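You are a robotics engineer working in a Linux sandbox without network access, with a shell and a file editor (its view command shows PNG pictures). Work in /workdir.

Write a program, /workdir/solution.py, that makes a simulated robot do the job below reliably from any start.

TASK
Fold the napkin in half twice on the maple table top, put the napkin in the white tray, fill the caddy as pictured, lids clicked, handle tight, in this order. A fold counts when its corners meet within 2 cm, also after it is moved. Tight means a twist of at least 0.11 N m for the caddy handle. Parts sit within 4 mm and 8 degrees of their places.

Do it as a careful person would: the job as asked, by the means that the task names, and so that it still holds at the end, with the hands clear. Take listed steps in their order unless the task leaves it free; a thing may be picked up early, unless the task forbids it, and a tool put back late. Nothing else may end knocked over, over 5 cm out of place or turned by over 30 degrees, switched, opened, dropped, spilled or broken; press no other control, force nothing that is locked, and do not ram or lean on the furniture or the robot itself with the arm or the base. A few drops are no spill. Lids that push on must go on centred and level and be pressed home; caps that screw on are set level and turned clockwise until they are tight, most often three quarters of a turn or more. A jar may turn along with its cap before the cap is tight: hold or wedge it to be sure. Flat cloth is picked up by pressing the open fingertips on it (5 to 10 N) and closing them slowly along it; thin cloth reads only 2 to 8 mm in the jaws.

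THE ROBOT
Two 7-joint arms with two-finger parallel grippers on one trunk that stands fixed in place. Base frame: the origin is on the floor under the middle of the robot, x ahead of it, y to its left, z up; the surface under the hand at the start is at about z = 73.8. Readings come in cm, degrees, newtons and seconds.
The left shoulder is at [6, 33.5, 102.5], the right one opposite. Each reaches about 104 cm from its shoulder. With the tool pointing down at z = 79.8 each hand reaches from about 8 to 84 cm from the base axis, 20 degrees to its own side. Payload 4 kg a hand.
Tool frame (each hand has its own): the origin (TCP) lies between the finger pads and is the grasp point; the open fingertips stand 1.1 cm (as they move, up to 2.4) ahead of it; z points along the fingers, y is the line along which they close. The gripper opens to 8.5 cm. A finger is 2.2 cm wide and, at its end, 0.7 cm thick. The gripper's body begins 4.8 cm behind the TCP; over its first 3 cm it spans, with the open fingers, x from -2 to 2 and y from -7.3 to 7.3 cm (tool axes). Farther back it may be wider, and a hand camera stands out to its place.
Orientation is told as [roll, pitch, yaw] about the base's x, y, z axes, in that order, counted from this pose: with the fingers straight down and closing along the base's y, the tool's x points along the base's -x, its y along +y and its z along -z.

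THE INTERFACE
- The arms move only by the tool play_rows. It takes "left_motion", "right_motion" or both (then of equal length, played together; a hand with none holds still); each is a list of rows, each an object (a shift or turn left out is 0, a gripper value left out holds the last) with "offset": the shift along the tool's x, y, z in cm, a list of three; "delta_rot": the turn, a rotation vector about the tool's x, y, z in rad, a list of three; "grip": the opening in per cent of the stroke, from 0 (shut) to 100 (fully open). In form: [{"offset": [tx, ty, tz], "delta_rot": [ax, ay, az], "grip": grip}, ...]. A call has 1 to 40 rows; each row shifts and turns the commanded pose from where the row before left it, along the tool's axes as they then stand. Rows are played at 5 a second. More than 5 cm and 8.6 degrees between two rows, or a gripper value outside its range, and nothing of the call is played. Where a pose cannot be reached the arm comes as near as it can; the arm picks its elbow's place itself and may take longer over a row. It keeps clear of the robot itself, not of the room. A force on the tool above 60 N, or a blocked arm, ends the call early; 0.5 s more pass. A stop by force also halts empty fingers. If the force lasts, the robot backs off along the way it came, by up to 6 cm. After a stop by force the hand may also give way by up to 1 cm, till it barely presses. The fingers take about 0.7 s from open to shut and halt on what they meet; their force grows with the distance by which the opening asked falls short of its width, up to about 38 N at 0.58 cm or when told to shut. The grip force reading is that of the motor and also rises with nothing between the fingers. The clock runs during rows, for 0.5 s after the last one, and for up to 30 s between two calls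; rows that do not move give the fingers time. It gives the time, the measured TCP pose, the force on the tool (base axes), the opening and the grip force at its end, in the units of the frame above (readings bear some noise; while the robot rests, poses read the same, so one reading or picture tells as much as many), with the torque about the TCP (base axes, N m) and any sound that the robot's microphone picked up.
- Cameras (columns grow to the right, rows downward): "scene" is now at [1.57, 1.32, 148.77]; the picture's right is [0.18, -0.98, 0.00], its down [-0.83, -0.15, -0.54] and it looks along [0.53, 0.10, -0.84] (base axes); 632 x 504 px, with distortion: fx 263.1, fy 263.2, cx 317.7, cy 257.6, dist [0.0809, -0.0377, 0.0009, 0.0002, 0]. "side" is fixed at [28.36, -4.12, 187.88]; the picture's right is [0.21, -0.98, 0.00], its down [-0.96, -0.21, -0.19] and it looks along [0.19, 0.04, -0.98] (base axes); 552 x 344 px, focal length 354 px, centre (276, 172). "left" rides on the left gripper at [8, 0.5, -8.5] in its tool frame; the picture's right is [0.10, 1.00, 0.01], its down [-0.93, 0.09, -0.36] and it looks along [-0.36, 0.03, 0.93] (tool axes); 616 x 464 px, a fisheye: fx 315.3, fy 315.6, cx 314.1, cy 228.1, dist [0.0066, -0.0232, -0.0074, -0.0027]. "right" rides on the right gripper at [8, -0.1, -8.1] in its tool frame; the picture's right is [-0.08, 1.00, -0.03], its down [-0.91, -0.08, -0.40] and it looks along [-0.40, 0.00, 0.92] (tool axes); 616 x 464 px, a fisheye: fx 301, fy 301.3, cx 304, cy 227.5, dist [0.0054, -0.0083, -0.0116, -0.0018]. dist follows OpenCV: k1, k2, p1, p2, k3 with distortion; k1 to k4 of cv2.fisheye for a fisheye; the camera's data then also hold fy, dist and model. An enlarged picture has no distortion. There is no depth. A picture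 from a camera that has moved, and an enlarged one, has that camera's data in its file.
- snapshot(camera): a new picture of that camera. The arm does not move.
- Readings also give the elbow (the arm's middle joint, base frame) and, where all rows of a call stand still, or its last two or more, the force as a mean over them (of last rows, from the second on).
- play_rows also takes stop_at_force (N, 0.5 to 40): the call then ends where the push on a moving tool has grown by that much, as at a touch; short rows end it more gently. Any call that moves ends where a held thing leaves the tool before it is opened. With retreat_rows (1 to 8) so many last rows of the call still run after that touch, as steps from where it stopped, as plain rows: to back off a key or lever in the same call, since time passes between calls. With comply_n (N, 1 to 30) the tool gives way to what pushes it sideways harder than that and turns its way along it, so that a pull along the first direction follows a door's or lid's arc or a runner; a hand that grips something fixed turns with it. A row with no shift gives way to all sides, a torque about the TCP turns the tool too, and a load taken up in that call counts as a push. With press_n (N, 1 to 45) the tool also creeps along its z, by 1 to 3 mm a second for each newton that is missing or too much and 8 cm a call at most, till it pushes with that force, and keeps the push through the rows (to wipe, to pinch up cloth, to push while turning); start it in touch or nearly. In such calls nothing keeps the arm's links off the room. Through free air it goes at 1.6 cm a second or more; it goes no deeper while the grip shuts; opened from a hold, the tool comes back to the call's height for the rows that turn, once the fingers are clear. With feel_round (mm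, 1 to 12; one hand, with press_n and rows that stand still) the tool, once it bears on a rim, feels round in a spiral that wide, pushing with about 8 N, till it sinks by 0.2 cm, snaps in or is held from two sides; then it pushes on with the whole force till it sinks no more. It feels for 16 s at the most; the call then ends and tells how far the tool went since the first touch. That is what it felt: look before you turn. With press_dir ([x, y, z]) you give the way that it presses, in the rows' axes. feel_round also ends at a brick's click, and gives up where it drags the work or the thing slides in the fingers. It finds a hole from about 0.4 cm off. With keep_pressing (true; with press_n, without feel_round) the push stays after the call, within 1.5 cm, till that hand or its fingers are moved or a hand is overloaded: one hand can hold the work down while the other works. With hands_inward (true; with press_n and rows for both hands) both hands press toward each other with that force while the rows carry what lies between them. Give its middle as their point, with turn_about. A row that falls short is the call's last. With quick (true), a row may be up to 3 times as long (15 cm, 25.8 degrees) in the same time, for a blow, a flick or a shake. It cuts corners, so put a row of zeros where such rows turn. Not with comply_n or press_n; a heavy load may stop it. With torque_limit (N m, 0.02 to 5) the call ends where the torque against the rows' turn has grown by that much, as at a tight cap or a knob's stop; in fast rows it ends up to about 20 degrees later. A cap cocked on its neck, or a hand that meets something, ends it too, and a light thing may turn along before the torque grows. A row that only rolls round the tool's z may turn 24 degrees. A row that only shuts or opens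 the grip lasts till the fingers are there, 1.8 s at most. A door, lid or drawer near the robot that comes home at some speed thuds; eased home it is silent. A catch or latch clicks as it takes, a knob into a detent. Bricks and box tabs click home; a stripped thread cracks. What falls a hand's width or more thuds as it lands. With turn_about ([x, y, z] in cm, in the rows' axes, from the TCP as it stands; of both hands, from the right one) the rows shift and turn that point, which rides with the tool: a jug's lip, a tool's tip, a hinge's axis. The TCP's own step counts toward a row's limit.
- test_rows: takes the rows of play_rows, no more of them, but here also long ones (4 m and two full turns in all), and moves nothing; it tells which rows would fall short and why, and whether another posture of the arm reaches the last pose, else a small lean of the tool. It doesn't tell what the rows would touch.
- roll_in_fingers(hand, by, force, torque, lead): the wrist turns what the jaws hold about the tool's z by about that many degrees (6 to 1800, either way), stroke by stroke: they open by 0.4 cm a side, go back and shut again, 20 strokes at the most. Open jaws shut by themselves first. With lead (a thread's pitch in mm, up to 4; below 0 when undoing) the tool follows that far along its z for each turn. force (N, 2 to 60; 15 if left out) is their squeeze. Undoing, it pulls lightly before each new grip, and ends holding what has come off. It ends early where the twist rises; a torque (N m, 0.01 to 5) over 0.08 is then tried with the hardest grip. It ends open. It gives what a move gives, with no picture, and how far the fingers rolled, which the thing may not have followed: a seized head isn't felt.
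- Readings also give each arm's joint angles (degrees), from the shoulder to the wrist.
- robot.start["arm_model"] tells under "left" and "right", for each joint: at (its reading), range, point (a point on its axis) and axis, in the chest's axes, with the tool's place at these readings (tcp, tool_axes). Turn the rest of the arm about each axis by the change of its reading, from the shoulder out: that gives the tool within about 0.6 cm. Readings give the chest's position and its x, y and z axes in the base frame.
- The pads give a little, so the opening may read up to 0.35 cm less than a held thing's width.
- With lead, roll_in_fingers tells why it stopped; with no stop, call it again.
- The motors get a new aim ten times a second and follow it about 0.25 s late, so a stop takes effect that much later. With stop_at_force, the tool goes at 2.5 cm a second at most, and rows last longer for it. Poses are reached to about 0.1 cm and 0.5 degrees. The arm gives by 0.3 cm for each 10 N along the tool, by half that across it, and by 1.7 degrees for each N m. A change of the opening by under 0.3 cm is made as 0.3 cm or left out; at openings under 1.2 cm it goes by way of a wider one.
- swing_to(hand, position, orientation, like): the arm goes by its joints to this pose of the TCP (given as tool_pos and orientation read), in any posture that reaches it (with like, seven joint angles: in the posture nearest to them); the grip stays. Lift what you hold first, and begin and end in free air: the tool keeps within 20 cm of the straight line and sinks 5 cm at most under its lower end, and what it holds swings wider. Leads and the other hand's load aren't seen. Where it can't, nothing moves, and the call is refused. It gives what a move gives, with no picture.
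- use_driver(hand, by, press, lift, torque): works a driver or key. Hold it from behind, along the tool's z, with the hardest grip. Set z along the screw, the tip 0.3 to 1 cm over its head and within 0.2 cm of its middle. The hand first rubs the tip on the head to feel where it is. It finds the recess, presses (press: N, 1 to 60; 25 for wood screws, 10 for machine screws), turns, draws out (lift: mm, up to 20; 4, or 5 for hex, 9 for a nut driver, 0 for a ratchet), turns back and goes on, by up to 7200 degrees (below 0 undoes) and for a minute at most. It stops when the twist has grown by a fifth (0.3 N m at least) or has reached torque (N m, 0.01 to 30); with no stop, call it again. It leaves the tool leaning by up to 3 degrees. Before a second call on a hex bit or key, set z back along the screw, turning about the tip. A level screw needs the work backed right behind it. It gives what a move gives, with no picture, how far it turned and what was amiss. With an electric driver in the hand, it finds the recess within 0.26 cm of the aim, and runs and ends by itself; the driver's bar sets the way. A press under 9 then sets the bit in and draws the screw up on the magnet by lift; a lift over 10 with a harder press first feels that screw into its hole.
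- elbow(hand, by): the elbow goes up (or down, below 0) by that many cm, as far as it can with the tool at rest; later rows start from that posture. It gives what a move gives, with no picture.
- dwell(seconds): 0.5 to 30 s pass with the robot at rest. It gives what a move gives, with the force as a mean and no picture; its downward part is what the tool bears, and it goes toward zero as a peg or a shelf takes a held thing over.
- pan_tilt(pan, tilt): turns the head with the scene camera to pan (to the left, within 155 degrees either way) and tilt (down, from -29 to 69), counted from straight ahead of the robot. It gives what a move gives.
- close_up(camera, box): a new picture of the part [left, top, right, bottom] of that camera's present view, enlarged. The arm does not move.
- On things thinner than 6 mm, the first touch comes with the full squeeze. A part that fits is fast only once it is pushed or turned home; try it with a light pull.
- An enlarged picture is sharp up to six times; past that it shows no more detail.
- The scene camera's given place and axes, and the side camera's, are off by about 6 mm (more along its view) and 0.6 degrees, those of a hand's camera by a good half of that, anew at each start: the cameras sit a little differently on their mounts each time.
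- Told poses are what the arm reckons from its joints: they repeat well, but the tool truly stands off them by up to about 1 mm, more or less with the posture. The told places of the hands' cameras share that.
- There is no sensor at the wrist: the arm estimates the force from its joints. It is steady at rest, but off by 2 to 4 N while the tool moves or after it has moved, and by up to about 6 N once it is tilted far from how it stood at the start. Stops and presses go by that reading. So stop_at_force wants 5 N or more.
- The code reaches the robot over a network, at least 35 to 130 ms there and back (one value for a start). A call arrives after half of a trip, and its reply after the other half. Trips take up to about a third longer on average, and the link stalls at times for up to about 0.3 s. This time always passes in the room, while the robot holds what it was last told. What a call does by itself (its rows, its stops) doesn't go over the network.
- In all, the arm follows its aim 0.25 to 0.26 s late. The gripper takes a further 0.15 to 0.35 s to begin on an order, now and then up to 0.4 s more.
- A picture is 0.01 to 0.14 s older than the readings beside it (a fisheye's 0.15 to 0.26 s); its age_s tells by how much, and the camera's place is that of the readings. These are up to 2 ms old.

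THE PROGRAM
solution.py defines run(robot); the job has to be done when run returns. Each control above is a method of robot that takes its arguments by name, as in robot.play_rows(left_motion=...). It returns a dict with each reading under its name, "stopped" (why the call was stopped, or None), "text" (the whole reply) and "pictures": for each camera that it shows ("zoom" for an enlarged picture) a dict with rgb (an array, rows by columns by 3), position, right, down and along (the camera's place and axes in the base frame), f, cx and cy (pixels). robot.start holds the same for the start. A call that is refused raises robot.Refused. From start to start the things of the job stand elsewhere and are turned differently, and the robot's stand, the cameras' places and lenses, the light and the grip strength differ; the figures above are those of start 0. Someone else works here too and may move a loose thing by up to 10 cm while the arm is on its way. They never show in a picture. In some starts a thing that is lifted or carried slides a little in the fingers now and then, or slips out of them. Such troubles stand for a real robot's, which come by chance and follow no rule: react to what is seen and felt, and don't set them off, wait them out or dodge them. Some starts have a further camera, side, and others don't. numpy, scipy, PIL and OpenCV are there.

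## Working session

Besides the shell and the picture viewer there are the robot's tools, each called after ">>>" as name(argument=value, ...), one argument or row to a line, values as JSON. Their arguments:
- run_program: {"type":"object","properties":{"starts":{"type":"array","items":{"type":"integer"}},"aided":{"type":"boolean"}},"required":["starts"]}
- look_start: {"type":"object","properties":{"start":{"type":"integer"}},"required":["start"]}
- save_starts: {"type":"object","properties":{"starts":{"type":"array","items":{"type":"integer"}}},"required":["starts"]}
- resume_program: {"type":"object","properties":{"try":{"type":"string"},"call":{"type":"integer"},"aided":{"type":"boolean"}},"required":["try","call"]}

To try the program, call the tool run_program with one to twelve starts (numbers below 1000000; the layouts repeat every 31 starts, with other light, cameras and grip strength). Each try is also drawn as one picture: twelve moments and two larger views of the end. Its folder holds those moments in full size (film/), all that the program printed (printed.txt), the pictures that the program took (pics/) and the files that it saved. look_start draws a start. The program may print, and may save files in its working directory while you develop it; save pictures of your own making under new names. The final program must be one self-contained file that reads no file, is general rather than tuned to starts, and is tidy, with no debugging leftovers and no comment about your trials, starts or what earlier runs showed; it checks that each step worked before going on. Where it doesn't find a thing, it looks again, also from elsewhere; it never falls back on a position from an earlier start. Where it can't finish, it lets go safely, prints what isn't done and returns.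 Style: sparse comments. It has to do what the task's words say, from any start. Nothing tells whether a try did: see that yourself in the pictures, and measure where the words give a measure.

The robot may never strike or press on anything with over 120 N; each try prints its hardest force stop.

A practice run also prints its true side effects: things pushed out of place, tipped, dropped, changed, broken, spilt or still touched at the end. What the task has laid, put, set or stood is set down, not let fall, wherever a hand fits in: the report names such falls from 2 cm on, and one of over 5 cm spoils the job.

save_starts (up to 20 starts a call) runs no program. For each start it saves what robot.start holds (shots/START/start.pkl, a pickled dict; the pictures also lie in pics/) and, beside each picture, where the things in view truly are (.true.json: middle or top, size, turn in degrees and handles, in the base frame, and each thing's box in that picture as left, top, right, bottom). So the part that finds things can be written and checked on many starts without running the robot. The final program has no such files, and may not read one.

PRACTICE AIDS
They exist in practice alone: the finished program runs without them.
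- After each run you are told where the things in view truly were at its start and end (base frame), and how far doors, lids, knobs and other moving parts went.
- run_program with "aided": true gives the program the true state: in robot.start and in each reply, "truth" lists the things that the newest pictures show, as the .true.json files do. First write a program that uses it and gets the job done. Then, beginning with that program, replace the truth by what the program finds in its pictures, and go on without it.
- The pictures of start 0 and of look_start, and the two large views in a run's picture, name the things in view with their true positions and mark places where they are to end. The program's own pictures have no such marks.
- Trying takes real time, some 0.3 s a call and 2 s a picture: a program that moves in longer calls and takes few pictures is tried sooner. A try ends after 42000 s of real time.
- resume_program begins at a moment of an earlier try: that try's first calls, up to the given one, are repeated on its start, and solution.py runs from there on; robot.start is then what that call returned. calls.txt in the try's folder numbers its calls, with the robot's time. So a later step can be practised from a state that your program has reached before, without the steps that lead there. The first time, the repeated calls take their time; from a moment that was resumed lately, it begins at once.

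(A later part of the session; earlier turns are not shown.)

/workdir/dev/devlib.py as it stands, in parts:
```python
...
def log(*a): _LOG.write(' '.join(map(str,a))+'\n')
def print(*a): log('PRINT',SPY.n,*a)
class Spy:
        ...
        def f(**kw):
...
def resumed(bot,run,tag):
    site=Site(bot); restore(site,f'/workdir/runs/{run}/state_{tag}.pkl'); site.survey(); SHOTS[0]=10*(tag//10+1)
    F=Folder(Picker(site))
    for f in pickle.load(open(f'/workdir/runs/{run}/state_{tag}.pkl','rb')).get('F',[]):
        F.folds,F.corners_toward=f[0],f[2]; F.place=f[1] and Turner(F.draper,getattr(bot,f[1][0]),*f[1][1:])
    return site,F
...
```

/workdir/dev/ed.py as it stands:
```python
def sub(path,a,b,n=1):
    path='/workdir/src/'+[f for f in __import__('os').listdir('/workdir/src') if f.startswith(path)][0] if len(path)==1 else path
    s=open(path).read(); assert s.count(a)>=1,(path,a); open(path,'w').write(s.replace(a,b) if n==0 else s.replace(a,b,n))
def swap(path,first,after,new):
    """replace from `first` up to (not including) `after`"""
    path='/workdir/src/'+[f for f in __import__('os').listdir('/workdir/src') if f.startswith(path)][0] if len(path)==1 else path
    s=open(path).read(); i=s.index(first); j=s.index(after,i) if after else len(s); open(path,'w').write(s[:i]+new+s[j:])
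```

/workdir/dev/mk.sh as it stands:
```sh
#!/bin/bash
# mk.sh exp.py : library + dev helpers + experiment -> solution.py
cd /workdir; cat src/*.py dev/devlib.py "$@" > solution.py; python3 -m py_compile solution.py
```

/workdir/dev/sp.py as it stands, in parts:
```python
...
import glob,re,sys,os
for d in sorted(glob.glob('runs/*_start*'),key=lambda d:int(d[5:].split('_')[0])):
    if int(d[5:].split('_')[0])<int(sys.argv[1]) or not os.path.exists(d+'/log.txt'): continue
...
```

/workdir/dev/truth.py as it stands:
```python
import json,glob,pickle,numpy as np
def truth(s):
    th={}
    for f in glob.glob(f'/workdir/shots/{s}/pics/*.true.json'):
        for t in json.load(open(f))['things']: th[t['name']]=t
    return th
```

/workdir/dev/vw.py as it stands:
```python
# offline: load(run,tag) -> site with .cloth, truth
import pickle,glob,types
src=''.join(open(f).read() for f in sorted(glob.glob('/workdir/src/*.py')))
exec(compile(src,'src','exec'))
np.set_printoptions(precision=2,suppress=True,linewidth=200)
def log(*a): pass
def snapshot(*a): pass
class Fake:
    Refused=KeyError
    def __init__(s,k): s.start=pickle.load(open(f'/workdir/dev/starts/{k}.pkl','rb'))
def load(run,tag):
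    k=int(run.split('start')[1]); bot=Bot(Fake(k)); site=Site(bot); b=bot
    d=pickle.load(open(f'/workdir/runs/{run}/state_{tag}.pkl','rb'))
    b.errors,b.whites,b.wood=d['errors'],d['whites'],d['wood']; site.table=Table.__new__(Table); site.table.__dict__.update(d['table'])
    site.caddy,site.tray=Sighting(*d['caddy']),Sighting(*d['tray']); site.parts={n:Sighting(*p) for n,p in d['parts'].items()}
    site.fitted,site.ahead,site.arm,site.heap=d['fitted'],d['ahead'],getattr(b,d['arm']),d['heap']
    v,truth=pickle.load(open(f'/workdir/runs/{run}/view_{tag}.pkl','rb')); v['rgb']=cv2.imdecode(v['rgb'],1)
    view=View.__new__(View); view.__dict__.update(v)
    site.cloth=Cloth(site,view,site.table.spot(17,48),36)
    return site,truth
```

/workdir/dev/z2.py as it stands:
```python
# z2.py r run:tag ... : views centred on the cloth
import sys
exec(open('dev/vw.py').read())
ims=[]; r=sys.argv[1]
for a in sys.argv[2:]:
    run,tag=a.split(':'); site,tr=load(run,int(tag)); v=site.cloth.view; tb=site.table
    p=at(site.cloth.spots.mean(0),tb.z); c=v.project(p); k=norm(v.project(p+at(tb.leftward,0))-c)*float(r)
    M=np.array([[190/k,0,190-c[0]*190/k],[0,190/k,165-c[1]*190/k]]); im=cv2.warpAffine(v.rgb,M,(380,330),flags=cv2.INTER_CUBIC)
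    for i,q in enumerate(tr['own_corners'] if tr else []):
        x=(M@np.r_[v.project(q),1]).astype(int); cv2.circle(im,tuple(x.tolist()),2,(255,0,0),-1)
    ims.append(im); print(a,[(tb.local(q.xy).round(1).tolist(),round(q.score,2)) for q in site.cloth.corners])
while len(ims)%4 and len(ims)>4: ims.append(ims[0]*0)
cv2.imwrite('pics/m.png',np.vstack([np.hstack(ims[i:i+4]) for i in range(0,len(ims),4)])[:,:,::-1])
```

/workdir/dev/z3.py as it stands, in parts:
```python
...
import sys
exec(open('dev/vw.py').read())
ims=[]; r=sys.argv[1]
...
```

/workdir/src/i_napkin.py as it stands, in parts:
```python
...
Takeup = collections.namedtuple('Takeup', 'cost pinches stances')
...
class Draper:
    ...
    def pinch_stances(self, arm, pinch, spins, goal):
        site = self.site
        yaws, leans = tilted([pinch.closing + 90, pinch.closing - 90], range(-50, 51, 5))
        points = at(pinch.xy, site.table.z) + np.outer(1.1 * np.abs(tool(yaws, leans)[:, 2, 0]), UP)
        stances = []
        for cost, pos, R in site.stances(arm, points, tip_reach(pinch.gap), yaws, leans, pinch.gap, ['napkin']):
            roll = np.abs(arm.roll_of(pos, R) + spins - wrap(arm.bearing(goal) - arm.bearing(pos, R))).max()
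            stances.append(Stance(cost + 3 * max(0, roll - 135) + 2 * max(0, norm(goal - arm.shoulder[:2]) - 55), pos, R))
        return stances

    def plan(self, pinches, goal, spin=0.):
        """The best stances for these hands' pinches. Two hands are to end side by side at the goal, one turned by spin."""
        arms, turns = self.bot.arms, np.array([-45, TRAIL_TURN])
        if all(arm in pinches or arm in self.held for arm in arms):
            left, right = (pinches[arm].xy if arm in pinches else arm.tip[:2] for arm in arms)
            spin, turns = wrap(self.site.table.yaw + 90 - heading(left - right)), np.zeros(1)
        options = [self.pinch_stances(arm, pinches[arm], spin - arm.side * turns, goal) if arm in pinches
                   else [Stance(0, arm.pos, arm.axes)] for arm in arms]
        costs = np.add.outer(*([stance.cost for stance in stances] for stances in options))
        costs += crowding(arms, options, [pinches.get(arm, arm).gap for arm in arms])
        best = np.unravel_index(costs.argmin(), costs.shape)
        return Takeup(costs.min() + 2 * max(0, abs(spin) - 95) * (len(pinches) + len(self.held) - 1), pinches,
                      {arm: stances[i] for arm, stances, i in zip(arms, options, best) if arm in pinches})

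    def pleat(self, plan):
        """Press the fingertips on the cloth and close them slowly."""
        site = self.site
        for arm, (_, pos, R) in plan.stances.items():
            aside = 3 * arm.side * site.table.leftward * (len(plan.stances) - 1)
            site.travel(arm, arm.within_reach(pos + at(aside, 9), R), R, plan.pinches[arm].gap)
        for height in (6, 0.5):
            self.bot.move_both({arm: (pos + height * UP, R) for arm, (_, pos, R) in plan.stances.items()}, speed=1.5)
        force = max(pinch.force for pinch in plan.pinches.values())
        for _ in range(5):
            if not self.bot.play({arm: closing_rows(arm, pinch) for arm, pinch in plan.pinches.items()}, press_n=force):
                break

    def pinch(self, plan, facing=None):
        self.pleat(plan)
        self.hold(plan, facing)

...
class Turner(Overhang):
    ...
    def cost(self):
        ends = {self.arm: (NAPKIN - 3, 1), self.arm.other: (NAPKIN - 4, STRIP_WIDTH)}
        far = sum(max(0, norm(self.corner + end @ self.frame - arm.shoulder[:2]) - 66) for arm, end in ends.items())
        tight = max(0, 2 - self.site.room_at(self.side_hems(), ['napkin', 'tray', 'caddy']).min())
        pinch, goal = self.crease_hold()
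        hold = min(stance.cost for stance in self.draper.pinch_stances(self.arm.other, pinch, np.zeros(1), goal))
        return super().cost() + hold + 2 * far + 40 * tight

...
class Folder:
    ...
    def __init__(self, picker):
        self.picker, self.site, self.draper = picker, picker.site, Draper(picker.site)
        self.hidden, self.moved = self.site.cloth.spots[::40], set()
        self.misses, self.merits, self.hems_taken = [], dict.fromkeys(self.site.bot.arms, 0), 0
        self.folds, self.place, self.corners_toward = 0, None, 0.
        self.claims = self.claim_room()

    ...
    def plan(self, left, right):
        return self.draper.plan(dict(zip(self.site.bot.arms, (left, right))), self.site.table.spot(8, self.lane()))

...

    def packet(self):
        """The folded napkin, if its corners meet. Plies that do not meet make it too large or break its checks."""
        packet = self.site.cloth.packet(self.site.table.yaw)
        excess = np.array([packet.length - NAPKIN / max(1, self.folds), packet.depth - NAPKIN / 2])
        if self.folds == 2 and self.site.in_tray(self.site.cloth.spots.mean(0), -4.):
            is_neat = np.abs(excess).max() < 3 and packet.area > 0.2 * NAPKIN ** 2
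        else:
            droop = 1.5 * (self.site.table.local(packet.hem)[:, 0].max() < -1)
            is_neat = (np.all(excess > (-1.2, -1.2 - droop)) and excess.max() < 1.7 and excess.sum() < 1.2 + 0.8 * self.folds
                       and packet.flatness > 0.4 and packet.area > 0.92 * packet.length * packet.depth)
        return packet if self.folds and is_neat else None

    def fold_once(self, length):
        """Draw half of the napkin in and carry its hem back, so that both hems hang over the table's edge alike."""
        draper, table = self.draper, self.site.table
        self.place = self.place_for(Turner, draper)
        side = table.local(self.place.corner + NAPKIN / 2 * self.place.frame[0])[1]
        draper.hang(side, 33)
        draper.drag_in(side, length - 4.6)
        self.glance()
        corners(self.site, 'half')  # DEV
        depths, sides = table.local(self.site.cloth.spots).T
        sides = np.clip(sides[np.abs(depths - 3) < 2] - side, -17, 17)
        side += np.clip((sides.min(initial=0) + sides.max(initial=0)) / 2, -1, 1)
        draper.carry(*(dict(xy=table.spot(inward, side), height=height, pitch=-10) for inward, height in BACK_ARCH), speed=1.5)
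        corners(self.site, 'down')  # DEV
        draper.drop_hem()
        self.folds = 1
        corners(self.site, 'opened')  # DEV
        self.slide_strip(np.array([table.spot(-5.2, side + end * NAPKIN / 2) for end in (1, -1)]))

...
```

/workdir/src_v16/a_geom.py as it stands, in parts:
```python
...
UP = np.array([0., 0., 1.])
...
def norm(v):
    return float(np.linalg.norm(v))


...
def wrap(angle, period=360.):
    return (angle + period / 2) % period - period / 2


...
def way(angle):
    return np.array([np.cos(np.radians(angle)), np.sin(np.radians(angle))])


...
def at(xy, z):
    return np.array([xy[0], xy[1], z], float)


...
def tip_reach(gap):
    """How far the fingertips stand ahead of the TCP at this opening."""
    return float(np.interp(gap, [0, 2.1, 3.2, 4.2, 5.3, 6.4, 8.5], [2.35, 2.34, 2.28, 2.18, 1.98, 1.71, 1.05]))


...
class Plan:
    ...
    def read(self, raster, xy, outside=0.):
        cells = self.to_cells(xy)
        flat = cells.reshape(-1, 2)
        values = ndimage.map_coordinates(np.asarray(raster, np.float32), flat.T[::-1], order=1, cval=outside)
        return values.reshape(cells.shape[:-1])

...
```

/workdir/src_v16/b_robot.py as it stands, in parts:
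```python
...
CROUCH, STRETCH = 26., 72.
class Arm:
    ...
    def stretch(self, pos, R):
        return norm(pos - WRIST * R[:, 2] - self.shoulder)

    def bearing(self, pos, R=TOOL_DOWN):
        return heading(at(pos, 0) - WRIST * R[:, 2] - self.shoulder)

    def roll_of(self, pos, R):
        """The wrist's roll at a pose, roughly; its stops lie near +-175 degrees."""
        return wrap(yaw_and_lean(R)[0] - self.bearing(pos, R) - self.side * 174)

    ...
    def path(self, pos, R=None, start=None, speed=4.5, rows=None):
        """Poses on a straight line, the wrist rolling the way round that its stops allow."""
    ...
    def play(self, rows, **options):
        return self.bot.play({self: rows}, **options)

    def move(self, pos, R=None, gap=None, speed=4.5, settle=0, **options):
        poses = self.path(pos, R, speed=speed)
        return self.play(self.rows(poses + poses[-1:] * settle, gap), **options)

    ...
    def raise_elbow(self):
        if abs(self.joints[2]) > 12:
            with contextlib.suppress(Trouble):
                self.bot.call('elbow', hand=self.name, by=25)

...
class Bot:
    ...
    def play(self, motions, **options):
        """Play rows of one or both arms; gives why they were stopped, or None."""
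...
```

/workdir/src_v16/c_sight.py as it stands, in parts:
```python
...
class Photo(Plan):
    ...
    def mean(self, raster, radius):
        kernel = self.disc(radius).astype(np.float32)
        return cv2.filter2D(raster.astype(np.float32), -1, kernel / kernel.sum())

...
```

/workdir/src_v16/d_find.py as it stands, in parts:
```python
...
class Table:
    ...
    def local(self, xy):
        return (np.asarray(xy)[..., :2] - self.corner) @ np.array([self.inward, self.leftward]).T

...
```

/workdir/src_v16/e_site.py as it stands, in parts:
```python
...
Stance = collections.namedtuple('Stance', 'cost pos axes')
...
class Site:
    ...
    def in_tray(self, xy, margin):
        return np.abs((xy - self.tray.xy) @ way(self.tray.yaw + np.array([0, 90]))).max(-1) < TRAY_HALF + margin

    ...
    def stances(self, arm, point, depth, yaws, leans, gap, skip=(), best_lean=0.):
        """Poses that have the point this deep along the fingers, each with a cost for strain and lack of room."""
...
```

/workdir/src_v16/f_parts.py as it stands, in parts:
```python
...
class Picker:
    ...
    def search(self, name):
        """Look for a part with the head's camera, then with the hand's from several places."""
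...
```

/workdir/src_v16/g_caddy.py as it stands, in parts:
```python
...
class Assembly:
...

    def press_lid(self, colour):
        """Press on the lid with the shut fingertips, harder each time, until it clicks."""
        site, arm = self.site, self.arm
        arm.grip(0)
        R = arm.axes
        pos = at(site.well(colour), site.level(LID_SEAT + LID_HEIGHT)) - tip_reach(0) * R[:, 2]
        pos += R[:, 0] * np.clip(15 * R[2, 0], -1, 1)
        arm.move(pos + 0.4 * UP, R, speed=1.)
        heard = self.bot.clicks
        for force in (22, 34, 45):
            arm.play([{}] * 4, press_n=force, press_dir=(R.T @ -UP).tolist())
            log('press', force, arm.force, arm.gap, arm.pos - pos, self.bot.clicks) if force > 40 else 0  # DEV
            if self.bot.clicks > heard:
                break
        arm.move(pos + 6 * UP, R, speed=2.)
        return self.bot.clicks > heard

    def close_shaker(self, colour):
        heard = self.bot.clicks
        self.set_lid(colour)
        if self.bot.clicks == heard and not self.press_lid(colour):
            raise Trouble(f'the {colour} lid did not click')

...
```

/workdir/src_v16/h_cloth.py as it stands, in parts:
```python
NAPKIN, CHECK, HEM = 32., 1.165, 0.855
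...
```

```bash
cd /workdir && cat > /tmp/e.py <<'E'
exec(open('dev/ed.py').read())
sub('i',"""        stances = []
        for cost, pos, R in site.stances(arm, points, tip_reach(pinch.gap), yaws, leans, pinch.gap, ['napkin']):
            roll = np.abs(arm.roll_of(pos, R) + spins - wrap(arm.bearing(goal) - arm.bearing(pos, R))).max()
            stances.append(Stance(cost + 3 * max(0, roll - 135) + 2 * max(0, norm(goal - arm.shoulder[:2]) - 55), pos, R))
        return stances
""","""        stances, stroke = [], at(way(pinch.closing), 0) * pinch.anchored * pinch.gap / 2
        for cost, pos, R in site.stances(arm, points, tip_reach(pinch.gap), yaws, leans, pinch.gap, ['napkin']):
            roll = np.abs(arm.roll_of(pos, R) + spins - wrap(arm.bearing(goal) - arm.bearing(pos, R))).max()
            overreach = max(0, arm.stretch(pos + stroke, R) - STRETCH + 1)
            stances.append(Stance(cost + 3 * max(0, roll - 135) + 30 * overreach, pos, R))
        return stances
""")
sub('i',"""        return Takeup(costs.min() + 2 * max(0, abs(spin) - 95) * (len(pinches) + len(self.held) - 1), pinches,
""","""        is_first = len(pinches) + len(self.held) == 1
        excess = max(norm(goal - arm.shoulder[:2]) for arm in pinches) - 55 if is_first else abs(spin) - 95
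        return Takeup(costs.min() + 2 * max(0, excess), pinches,
""")
sub('i',"""R, plan.pinches[arm].gap)
        for height in (6, 0.5):""","""R, plan.pinches[arm].gap)
            arm.raise_elbow()
        for height in (6, 0.5):""")
sub('i',"length - 4.6)","length - 4.35)")
E
python3 /tmp/e.py; grep -n "pinch_stances" src/*.py; ls runs/141_start18/film; dev/l.sh 141_start18 443 450 200; sed -n 148,214p src/b_robot.py
```

```text
src/i_napkin.py:72:    def pinch_stances(self, arm, pinch, spins, goal):
src/i_napkin.py:89:        options = [self.pinch_stances(arm, pinches[arm], spin - arm.side * turns, goal) if arm in pinches
src/i_napkin.py:416:        hold = min(stance.cost for stance in self.draper.pinch_stances(self.arm.other, pinch, np.zeros(1), goal))
00_0s.png
01_44s.png
02_105s.png
03_155s.png
04_234s.png
05_314s.png
06_409s.png
07_505s.png
08_625s.png
09_735s.png
10_905s.png
11_972s.png
#443 {'stop_at_force': 8} t871.7 R [75.49,-14.58,81.83] [0.3,5.7,-140.0] F[0.0,0.8,5.1] g3.86 j[21,67,28,38,-29,74,36] 
#444  t873.4 R [75.47,-14.58,81.83] [0.3,5.5,-140.0] F[0.3,0.9,0.1] g5.03 j[21,67,28,38,-29,75,36] 
#445  t874.5 R [75.48,-14.73,83.95] [0.3,5.6,-140.0] F[0.4,1.1,0.7] g5.03 j[21,66,28,36,-28,77,36] 
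#446  t876.0 R [75.48,-14.71,83.95] [0.3,5.6,-140.0] F[0.5,1.1,0.6] g0.0 j[21,66,28,36,-28,77,36] 
#447  t877.0 R [76.1,-13.89,83.49] [0.3,5.5,-140.1] F[0.6,0.9,-0.2] g0.0 j[21,68,28,32,-29,79,34] 
#448 {'press_n': 22,'press_dir': [-0.09758289975914948,-0.005210974670342618,0.9952137576508784]} t878.5 R [76.27,-13.84,83.14] [0.6,5.9,-139.9] F[-4.3,0.7,18.8] g0.0 j[21,68,28,32,-28,78,34] 
#449  t879.7 R [76.08,-14.03,87.41] [-0.1,5.1,-140.0] F[0.6,2.0,-2.0] g0.0 j[19,67,27,25,-28,86,32] 
#450  t883.1 R [61.52,-23.55,82.63] [0.3,4.9,-179.9] F[1.2,0.9,-0.4] g5.19 j[30,47,35,86,-31,52,14] 
        self.errors = {camera: np.zeros(6) for camera in self.views}
        self.whites = {camera: 0j for camera in self.views}
        self.wood = 0j
        self.clicks = 0

    def call(self, control, **arguments):
        try:
            reply = getattr(self.robot, control)(**arguments)
        except self.robot.Refused as refusal:
            raise Trouble(f'the robot refused a move: {refusal}') from refusal
        self.state.update(reply)
        self.clicks += bool(re.search(r'heard.*(snap|click)', reply.get('text') or ''))
        return reply

    def play(self, motions, **options):
        """Play rows of one or both arms; gives why they were stopped, or None."""
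        count = max(len(rows) for rows in motions.values())
        for first in range(0, count, 40):
            parts = {f'{arm.name}_motion': (rows + [{}] * (count - len(rows)))[first:first + 40]
                     for arm, rows in motions.items()}
            stopped = self.call('play_rows', **parts, **options)['stopped']
            if stopped:
                return stopped
        return None

    def move_both(self, goals, speed=4.5, gap=None, **options):
        n = max(len(arm.path(*goal, speed=speed)) for arm, goal in goals.items())
        return self.play({arm: arm.rows(arm.path(*goal, rows=n), gap) for arm, goal in goals.items()}, **options)

    def wait(self, seconds):
        self.call('dwell', seconds=seconds)

    def look(self, camera):
        self.views[camera] = View(self.call('snapshot', camera=camera)['pictures'][camera])
        return self.corrected(camera, self.views[camera])

    def corrected(self, camera, view):
        view = view.remounted(self.errors[camera], self.lens(camera).axes)
        view.white, view.wood = self.whites[camera], self.wood
        return view

    def lens(self, camera):
        """The camera's present geometry as told, without taking a picture."""
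        view = copy.copy(self.views[camera])
        if camera in self.mounts:
            arm = getattr(self, camera)
            view.eye, view.axes = arm.pos + arm.axes @ self.mounts[camera][0], self.mounts[camera][1] @ arm.axes.T
        return view

    def enlarge(self, camera, middle, share):
        size = self.views[camera].size
        half = size * share / 2
        middle = np.clip(middle, half, size - half)
        box = [int(round(v)) for v in (*(middle - half), *(middle + half))]
        return self.corrected(camera, View(self.call('close_up', camera=camera, box=box)['pictures']['zoom']))

    def zoom(self, camera, point, radius):
        lens = self.lens(camera)
        offset = np.asarray(point) - lens.eye
        depth = norm(offset) if camera in self.mounts else (offset @ lens.axes[2]) ** 2 / norm(offset)
        share = np.clip(2 * lens.focal[0] * np.arctan(radius / depth) / lens.size[1], 1 / 6, 0.9)
        return self.enlarge(camera, lens.project(point), share)

    def panorama(self):
        whole, share = self.look('scene'), 0.27
        middles = np.array(list(itertools.product((-1.5, -0.5, 0.5, 1.5), (0.5, -0.5)))) * 0.88 * share * whole.size
        return stitch(whole, [self.enlarge('scene', whole.centre + middle, share) for middle in middles])
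```

```bash
cd /workdir && cat > /tmp/e.py <<'E'
exec(open('dev/ed.py').read())
sub('i',"""        return super().cost() + hold + 2 * far + 40 * tight""","""        far += max(0, norm(goal - self.arm.other.shoulder[:2]) - 55)
        return super().cost() + hold + 2 * far + 40 * tight""")
sub('g',"""    def press_lid(self, colour):
        \"\"\"Press on the lid with the shut fingertips, harder each time, until it clicks.\"\"\"""","""    def press_lid(self, colour, heard):
        \"\"\"Press on the lid with the shut fingertips, harder each time until it clicks, and then home.\"\"\"""")
sub('g',"""        heard = self.bot.clicks
        for force in (22, 34, 45):
            arm.play([{}] * 4, press_n=force, press_dir=(R.T @ -UP).tolist())
            log('press', force, arm.force, arm.gap, arm.pos - pos, self.bot.clicks) if force > 40 else 0  # DEV
            if self.bot.clicks > heard:
                break
        arm.move(pos + 6 * UP, R, speed=2.)
        return self.bot.clicks > heard
""","""        press = functools.partial(arm.play, [{}] * 5, press_dir=(R.T @ -UP).tolist())
        for force in (24, 34, 45):
            press(press_n=force)
            if self.bot.clicks > heard:
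                z = arm.pos[2]  # DEV
                press(press_n=max(force, 30))
                log('lid', force, round(z - pos[2], 2), round(arm.pos[2] - pos[2], 2))  # DEV
                break
        arm.move(pos + 6 * UP, R, speed=2.)
""")
sub('g',"""        if self.bot.clicks == heard and not self.press_lid(colour):
""","""        self.press_lid(colour, heard)
        if self.bot.clicks == heard:
""")
E
python3 /tmp/e.py; cat dev/t3.py; cat dev/ed.py; grep -n "" runs/141_start15/log.txt | grep -v "#" | sed -n '/over/,$p' | cut -c1-170 | head -24
```

```text
@guarded
def run(bot):
    P['cap']=1100
    site=Site(bot)
    site.explore(); site.feel_table(); site.calibrate(); check(site); snapshot(site)
    p=Picker(site); F=Folder(p); log('lane',F.lane())
    try: F.fold_away(); log('NAPKIN DONE',SPY.now)
    except Trouble as t: log('NAPKIN FAILED',t); return
    keep(bot.zoom('scene',at(site.tray.xy,site.table.z),17))
    try: Assembly(p).build()
    finally: verdict(site); keep(bot.zoom('scene',at(site.caddy.xy,site.table.z+3),12))
def sub(path,a,b,n=1):
    path='/workdir/src/'+[f for f in __import__('os').listdir('/workdir/src') if f.startswith(path)][0] if len(path)==1 else path
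    s=open(path).read(); assert s.count(a)>=1,(path,a); open(path,'w').write(s.replace(a,b) if n==0 else s.replace(a,b,n))
def swap(path,first,after,new):
    """replace from `first` up to (not including) `after`"""
    path='/workdir/src/'+[f for f in __import__('os').listdir('/workdir/src') if f.startswith(path)][0] if len(path)==1 else path
    s=open(path).read(); i=s.index(first); j=s.index(after,i) if after else len(s); open(path,'w').write(s[:i]+new+s[j:])
208:  over 1.3,62.2,3.4 1.7,62.1,3.3 2.7,64.4,0.1 2.8,63.9,0.2 g 0.21 0.21 call 164
218:NAP 12 call 173 0.27 1.1,65.0,0.2 1.1,63.9,0.3 2.6,64.3,0.1 2.5,63.8,0.2 near [1.1 1.1 0.5 0.5] spread 1.9
219:packet [[1.2, 65.2], [1.0, 48.7]] [ 16.52  17.11 282.98   0.8 ]
220:place Tower left 54 131
221:slide left 3
230:NAP 13 call 181 0.27 -3.4,53.8,-0.0 -3.0,52.8,0.4 -1.9,53.8,0.1 -1.7,53.3,0.2 near [1.1 1.1 0.6 0.6] spread 1.9
231:packet [[-3.6, 53.9], [3.6, 38.5]] [ 16.97  17.04 283.77   0.83]
232:place Tower left 54 131
240:  beneath -3.2,53.6,1.9 -2.9,52.6,1.6 -1.6,53.5,1.3 -1.5,53.2,1.2 g 6.0 4.47 call 188
243:  taken -1.7,51.4,0.4: -3.2,54.0,2.1 -2.9,53.1,1.6 -1.5,53.7,1.6 -1.3,53.5,1.5 g 0.33 4.47 call 190
245:track 122 0 [[-2.0, 52.0], [16.0, 67.0], [36.0, 82.0]] [-103. -131.]
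273:NAP 14 call 218 0.27 40.9,80.6,0.5 39.5,81.9,0.6 40.3,78.5,0.5 39.9,78.6,0.6 near [1.8 1.8 0.4 0.4] spread 3.4
274:packet [[27.4, 86.0], [20.8, 70.6]] [ 16.76  16.03 246.51   0.59]
275:NAPKIN DONE 463.0
289:hole 0.24291755
401:twists [ 0.   -0.07 -0.01 -0.19  0.03 -0.05 -0.03  0.04  0.14  0.33] 0.28
458:PRINT 398 stopped in row 7 (right hand): the held thing left the tool; the commanded pose is now the measured one; trying again
585:END caddy 0.1 0 H 0.00/7.0 S 0.10/3.8 0.10/3.8 0.14/3.8 0.14/3.8 L 0.10/6.8 0.10/6.8 0.14/6.8 0.14/6.8
```

```bash
cd /workdir && A=""; for r in 15 0 18 19 23 25 26 8; do d=141_start$r; t=$(grep "^NAP.*spread [0-3]\.[0-9]$" runs/$d/log.txt | tail -1| cut -d' ' -f2); A="$A $d:$t"; done; python3 dev/z2.py 15 $A >/dev/null
```

```text
(no output)
```

View /workdir/pics/m.png

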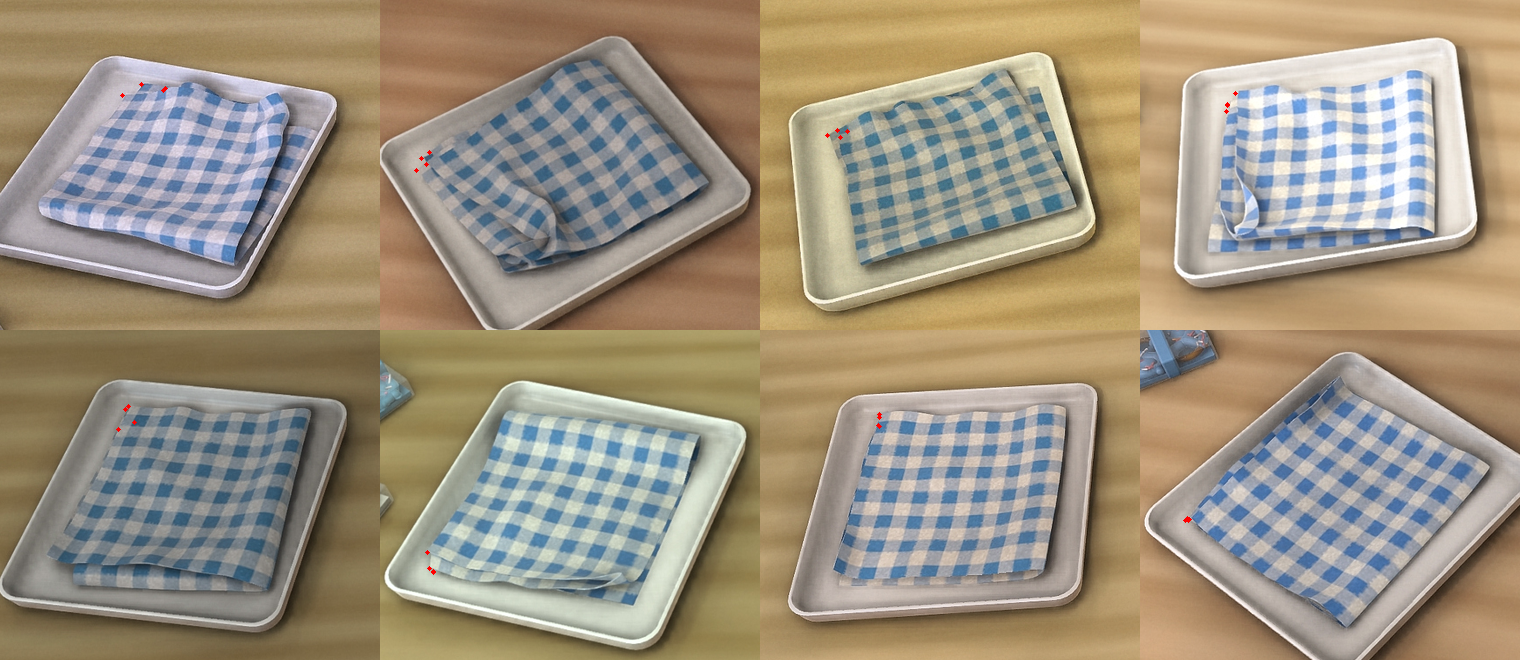

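```bash
cd /workdir && cat > dev/ex.py <<'E'
exec(open('dev/vw.py').read()); import re,os,sys
rows=[]
for d in sorted(glob.glob('runs/*_start*')):
    if int(d[5:8])<int(sys.argv[1]) or not os.path.exists(d+'/log.txt'): continue
    for l in open(d+'/log.txt'):
        if l.startswith('NAP ') and 'spread' in l and float(l.split()[-1])<7:
            tag=int(l.split()[1]); c=[[float(v) for v in x.split(',')] for x in l.split()[5:9]]
            if not(min(p[2] for p in c)>0.3 and c[0][1]>60): continue
            try: site,tr=load(d[5:],tag)
            except Exception as e: continue
            cl=site.cloth
            if not site.in_tray(cl.spots.mean(0),-4.): continue
            p=cl.packet(site.table.yaw); m=cl.spots.mean(0)
            box=sorted(cv2.minAreaRect(cl.spots.astype(np.float32))[1])
            hull=cv2.contourArea(cv2.convexHull(cl.spots.astype(np.float32)))
            rows.append((float(l.split()[-1]),d[5:].replace('_start','/'),np.round(box,1),round(hull),round(p.flatness,2),round(site.in_tray(cl.spots,0.).mean(),3),round(site.in_tray(cl.spots,-1.).mean(),3)))
for r in sorted(rows,key=lambda r:r[0]): print(*r)
E
python3 dev/ex.py 118
```

```text
0.6 139/6 [15.2 18. ] 263 0.75 1.0 1.0
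0.8 122/24 [15.6 16.8] 243 0.84 1.0 1.0
0.9 141/8 [16.1 16.6] 255 0.9 1.0 0.976
1.0 120/4 [16.7 17. ] 269 0.85 1.0 1.0
1.0 122/20 [16.6 16.8] 253 0.75 1.0 0.998
1.1 121/6 [16.1 16.4] 243 0.83 1.0 1.0
1.1 139/13 [16.3 17.2] 249 0.83 1.0 1.0
1.1 141/26 [15.5 16.4] 247 0.87 1.0 1.0
1.3 139/1 [15.3 15.9] 231 0.77 1.0 1.0
1.3 139/17 [15.3 16.2] 235 0.76 1.0 0.999
1.4 120/16 [15.4 16.3] 245 0.82 1.0 1.0
1.6 120/2 [15.8 16.7] 242 0.82 1.0 0.985
1.7 141/18 [16.8 17.5] 274 0.7 0.997 0.978
1.7 141/19 [15.9 18. ] 260 0.71 1.0 0.999
1.7 141/25 [16.8 17.9] 257 0.81 0.998 0.975
1.8 120/6 [15.6 17.3] 259 0.35 1.0 0.986
1.8 141/0 [16.4 18.2] 262 0.59 0.994 0.968
1.9 139/3 [15.5 17.6] 255 0.71 1.0 1.0
2.1 141/23 [15.9 16.7] 246 0.78 1.0 0.998
2.3 120/15 [15.6 17.6] 244 0.82 1.0 1.0
3.4 141/15 [16.7 18.1] 261 0.6 0.997 0.975
6.2 122/28 [12.7 16.7] 152 0.25 1.0 0.965
```

```bash
cd /workdir && cat > dev/st.py <<'E'
# st.py run# : every strip seen: corner gaps:length,depth,flatness
import glob,re,sys,os
for d in sorted(glob.glob('runs/*_start*'),key=lambda d:int(d[5:].split('_')[0])):
    if int(d[5:].split('_')[0])<int(sys.argv[1]) or not os.path.exists(d+'/log.txt'): continue
    L=[l for l in open(d+'/log.txt').read().split('\n') if not l.startswith('  #')]; out=[]
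    if not any(l.startswith('  opened') for l in L): continue
    for a,b in zip(L,L[1:]):
        if a.startswith('  opened') and out: out.append('||')
        if a.startswith('NAP ') and 'spread' in a and b.startswith('packet') and float(a.split()[-1])>28:
            v=[float(x) for x in b.split(']]')[-1].strip(' []').split()]; n=max(float(x) for x in re.search(r'near \[(.*?)\]',a)[1].split())
            out.append('%.1f:%.1f,%.1f,%.2f'%(n,v[0]-32,v[1]-16,v[3]))
    if out: print(d[5:].replace('_start','/').ljust(7),*out)
E
python3 dev/st.py 138 | sed 's/0\./\./g'
```

```text
138/6   .9:-.5,.2,.89 .9:-.3,.3,.90
138/12  .8:.1,.1,.90 .8:.3,.3,.88 .8:-.1,.5,.86 .9:-.3,.4,.84 .9:-.1,.4,.86
139/3   .4:.0,.3,.90 .4:.2,.3,.89 .5:.2,.4,.90
139/15  1.0:-.0,.6,.85 1.0:-.0,.5,.85
139/0   1.8:-1.8,.5,.71 || .5:-.2,.5,.86 .5:-.2,.6,.83
139/25  1.1:-.3,.5,.84 .8:-.3,.5,.82 || .8:-.2,.5,.78 .6:-.2,.6,.76 .8:-.1,.6,.80
139/1   .5:.1,.3,.90 .5:.0,.4,.89 .5:-.1,.5,.89
139/17  .9:.3,.4,.89 .8:.4,.5,.89 1.0:.3,.4,.90
139/30  1.5:.7,.7,.88 1.5:1.0,.6,.87 1.5:1.0,.6,.87 1.4:1.2,.6,.89 1.4:1.5,.6,.89
139/6   1.4:.2,.3,.88 .4:.2,.5,.88 .6:.2,.5,.89
139/13  .8:.0,.4,.89 .9:-.1,.4,.89 .7:-.1,.4,.89
141/19  1.7:-.5,.6,.79 1.4:-.5,.8,.78 1.2:-.3,.5,.79
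141/18  .8:-.0,.5,.90 .9:.1,.5,.90
141/30  3.0:1.1,1.3,.88 || 1.0:-.1,.3,.83 .9:-.0,.6,.84 .9:-.0,.6,.84
141/0   1.2:.4,.2,.86 1.4:.2,.4,.82 1.5:.7,.5,.84 1.2:.6,.5,.84 1.0:.7,.4,.84
141/25  1.1:.3,.4,.88 1.2:.2,.5,.88 1.4:.3,.5,.87 1.4:.3,.4,.89
141/12  .4:.0,.4,.88 .5:-.1,.5,.89
141/26  1.1:-.0,.4,.89 .8:-.2,.4,.90 .8:-.1,.5,.90
141/5   1.4:-.5,.4,.82 1.3:-.7,.6,.77 1.3:-.7,.6,.78
141/15  .6:-.2,.5,.86 .5:-.0,.4,.83 .6:.1,.5,.86
141/8   1.7:-.2,.3,.85 1.1:-.4,.5,.85 1.3:-.4,.5,.85
141/23  1.6:.2,.4,.78 1.6:.1,.6,.76 1.7:-.1,.6,.75 1.9:.4,.6,.77
```

```bash
cd /workdir && cat > /tmp/e.py <<'E'
exec(open('dev/ed.py').read())
swap('i',"    def packet(self):\n","    def fold_once(",'''    def packet(self):
        """The folded napkin, if its corners meet. Plies that do not meet make it too large or break its checks.

        The limits begin with a margin of safety, which shrinks each time that the napkin is folded anew.
        """
        site, packet, leeway = self.site, self.site.cloth.packet(self.site.table.yaw), min(self.foldings - 1, 4)
        excess = np.array([packet.length - NAPKIN / max(1, self.folds), packet.depth - NAPKIN / 2])
        if self.folds == 2 and site.in_tray(site.cloth.spots.mean(0), -4.):
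            fits = np.abs(excess).max() < 3 and packet.area > 0.2 * NAPKIN ** 2
        else:
            droop = 1.5 * (site.table.local(packet.hem)[:, 0].max() < -1)
            fits = (np.all(excess > (-1.2, -1.2 - droop)) and excess.max() < 0.4 + 0.6 * self.folds + 0.1 * leeway
                    and excess.sum() < 1.2 + 0.8 * self.folds and packet.area > 0.92 * packet.length * packet.depth)
        is_flat = packet.flatness > 0.94 - 0.14 * self.folds - 0.05 * leeway
        return packet if self.folds and fits and is_flat else None

''')
sub('i',"self.folds, self.place, self.corners_toward = 0, None, 0.","self.folds, self.foldings, self.place, self.corners_toward = 0, 0, None, 0.")
sub('i',"""        self.folds = 1
""","""        self.folds, self.foldings = 1, self.foldings + 1
""")
sub('dev/devlib.py',"F.folds,F.corners_toward=f[0],f[2];","F.foldings=1; F.folds,F.corners_toward=f[0],f[2];")
sub('dev/t3.py',"P['cap']=1100","P['cap']=1200")
E
python3 /tmp/e.py; dev/mk.sh dev/t3.py; cp -r src src_v17; cat dev/fake.py | head -20
```

```text
# offline site from the true places: fake(k)
exec(open('/workdir/dev/vw.py').read()); exec(open('/workdir/dev/truth.py').read())
class Fake2:
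    Refused=KeyError
    def __init__(s,k): s.start=pickle.load(open(f'/workdir/shots/{k}/start.pkl','rb'))
def fake(k,parts=False):
    T=truth(k); site=Site(Bot(Fake2(k))); t=T['maple table top']; tb=site.table=Table.__new__(Table)
    tb.z=t['top'][2]; tb.yaw=wrap(t['yaw']+90,180); tb.inward,tb.leftward=way(tb.yaw),way(tb.yaw+90)
    tb.corner=np.array(t['top'][:2])-tb.inward*t['size'][1]/2-tb.leftward*t['size'][0]/2; tb.boards=[]
    g=lambda n:Sighting(np.array((T[n].get('centre') or T[n]['top'])[:2]),T[n].get('yaw',0))
    site.caddy=g('sprinkle caddy'); site.tray=g([n for n in T if 'tray' in n][0])
    site.cloth=types.SimpleNamespace(spots=np.zeros((1,2)))
    site.arm=site.bot.right
    for n in T if parts else ():
        if 'shaker' in n: site.parts['lid' if 'lid' in n else 'shaker',n.split()[0]]=g(n)
        if n=='caddy handle': site.parts[LYING_HANDLE]=g(n)
    return site,Folder(Picker(site)),T
```

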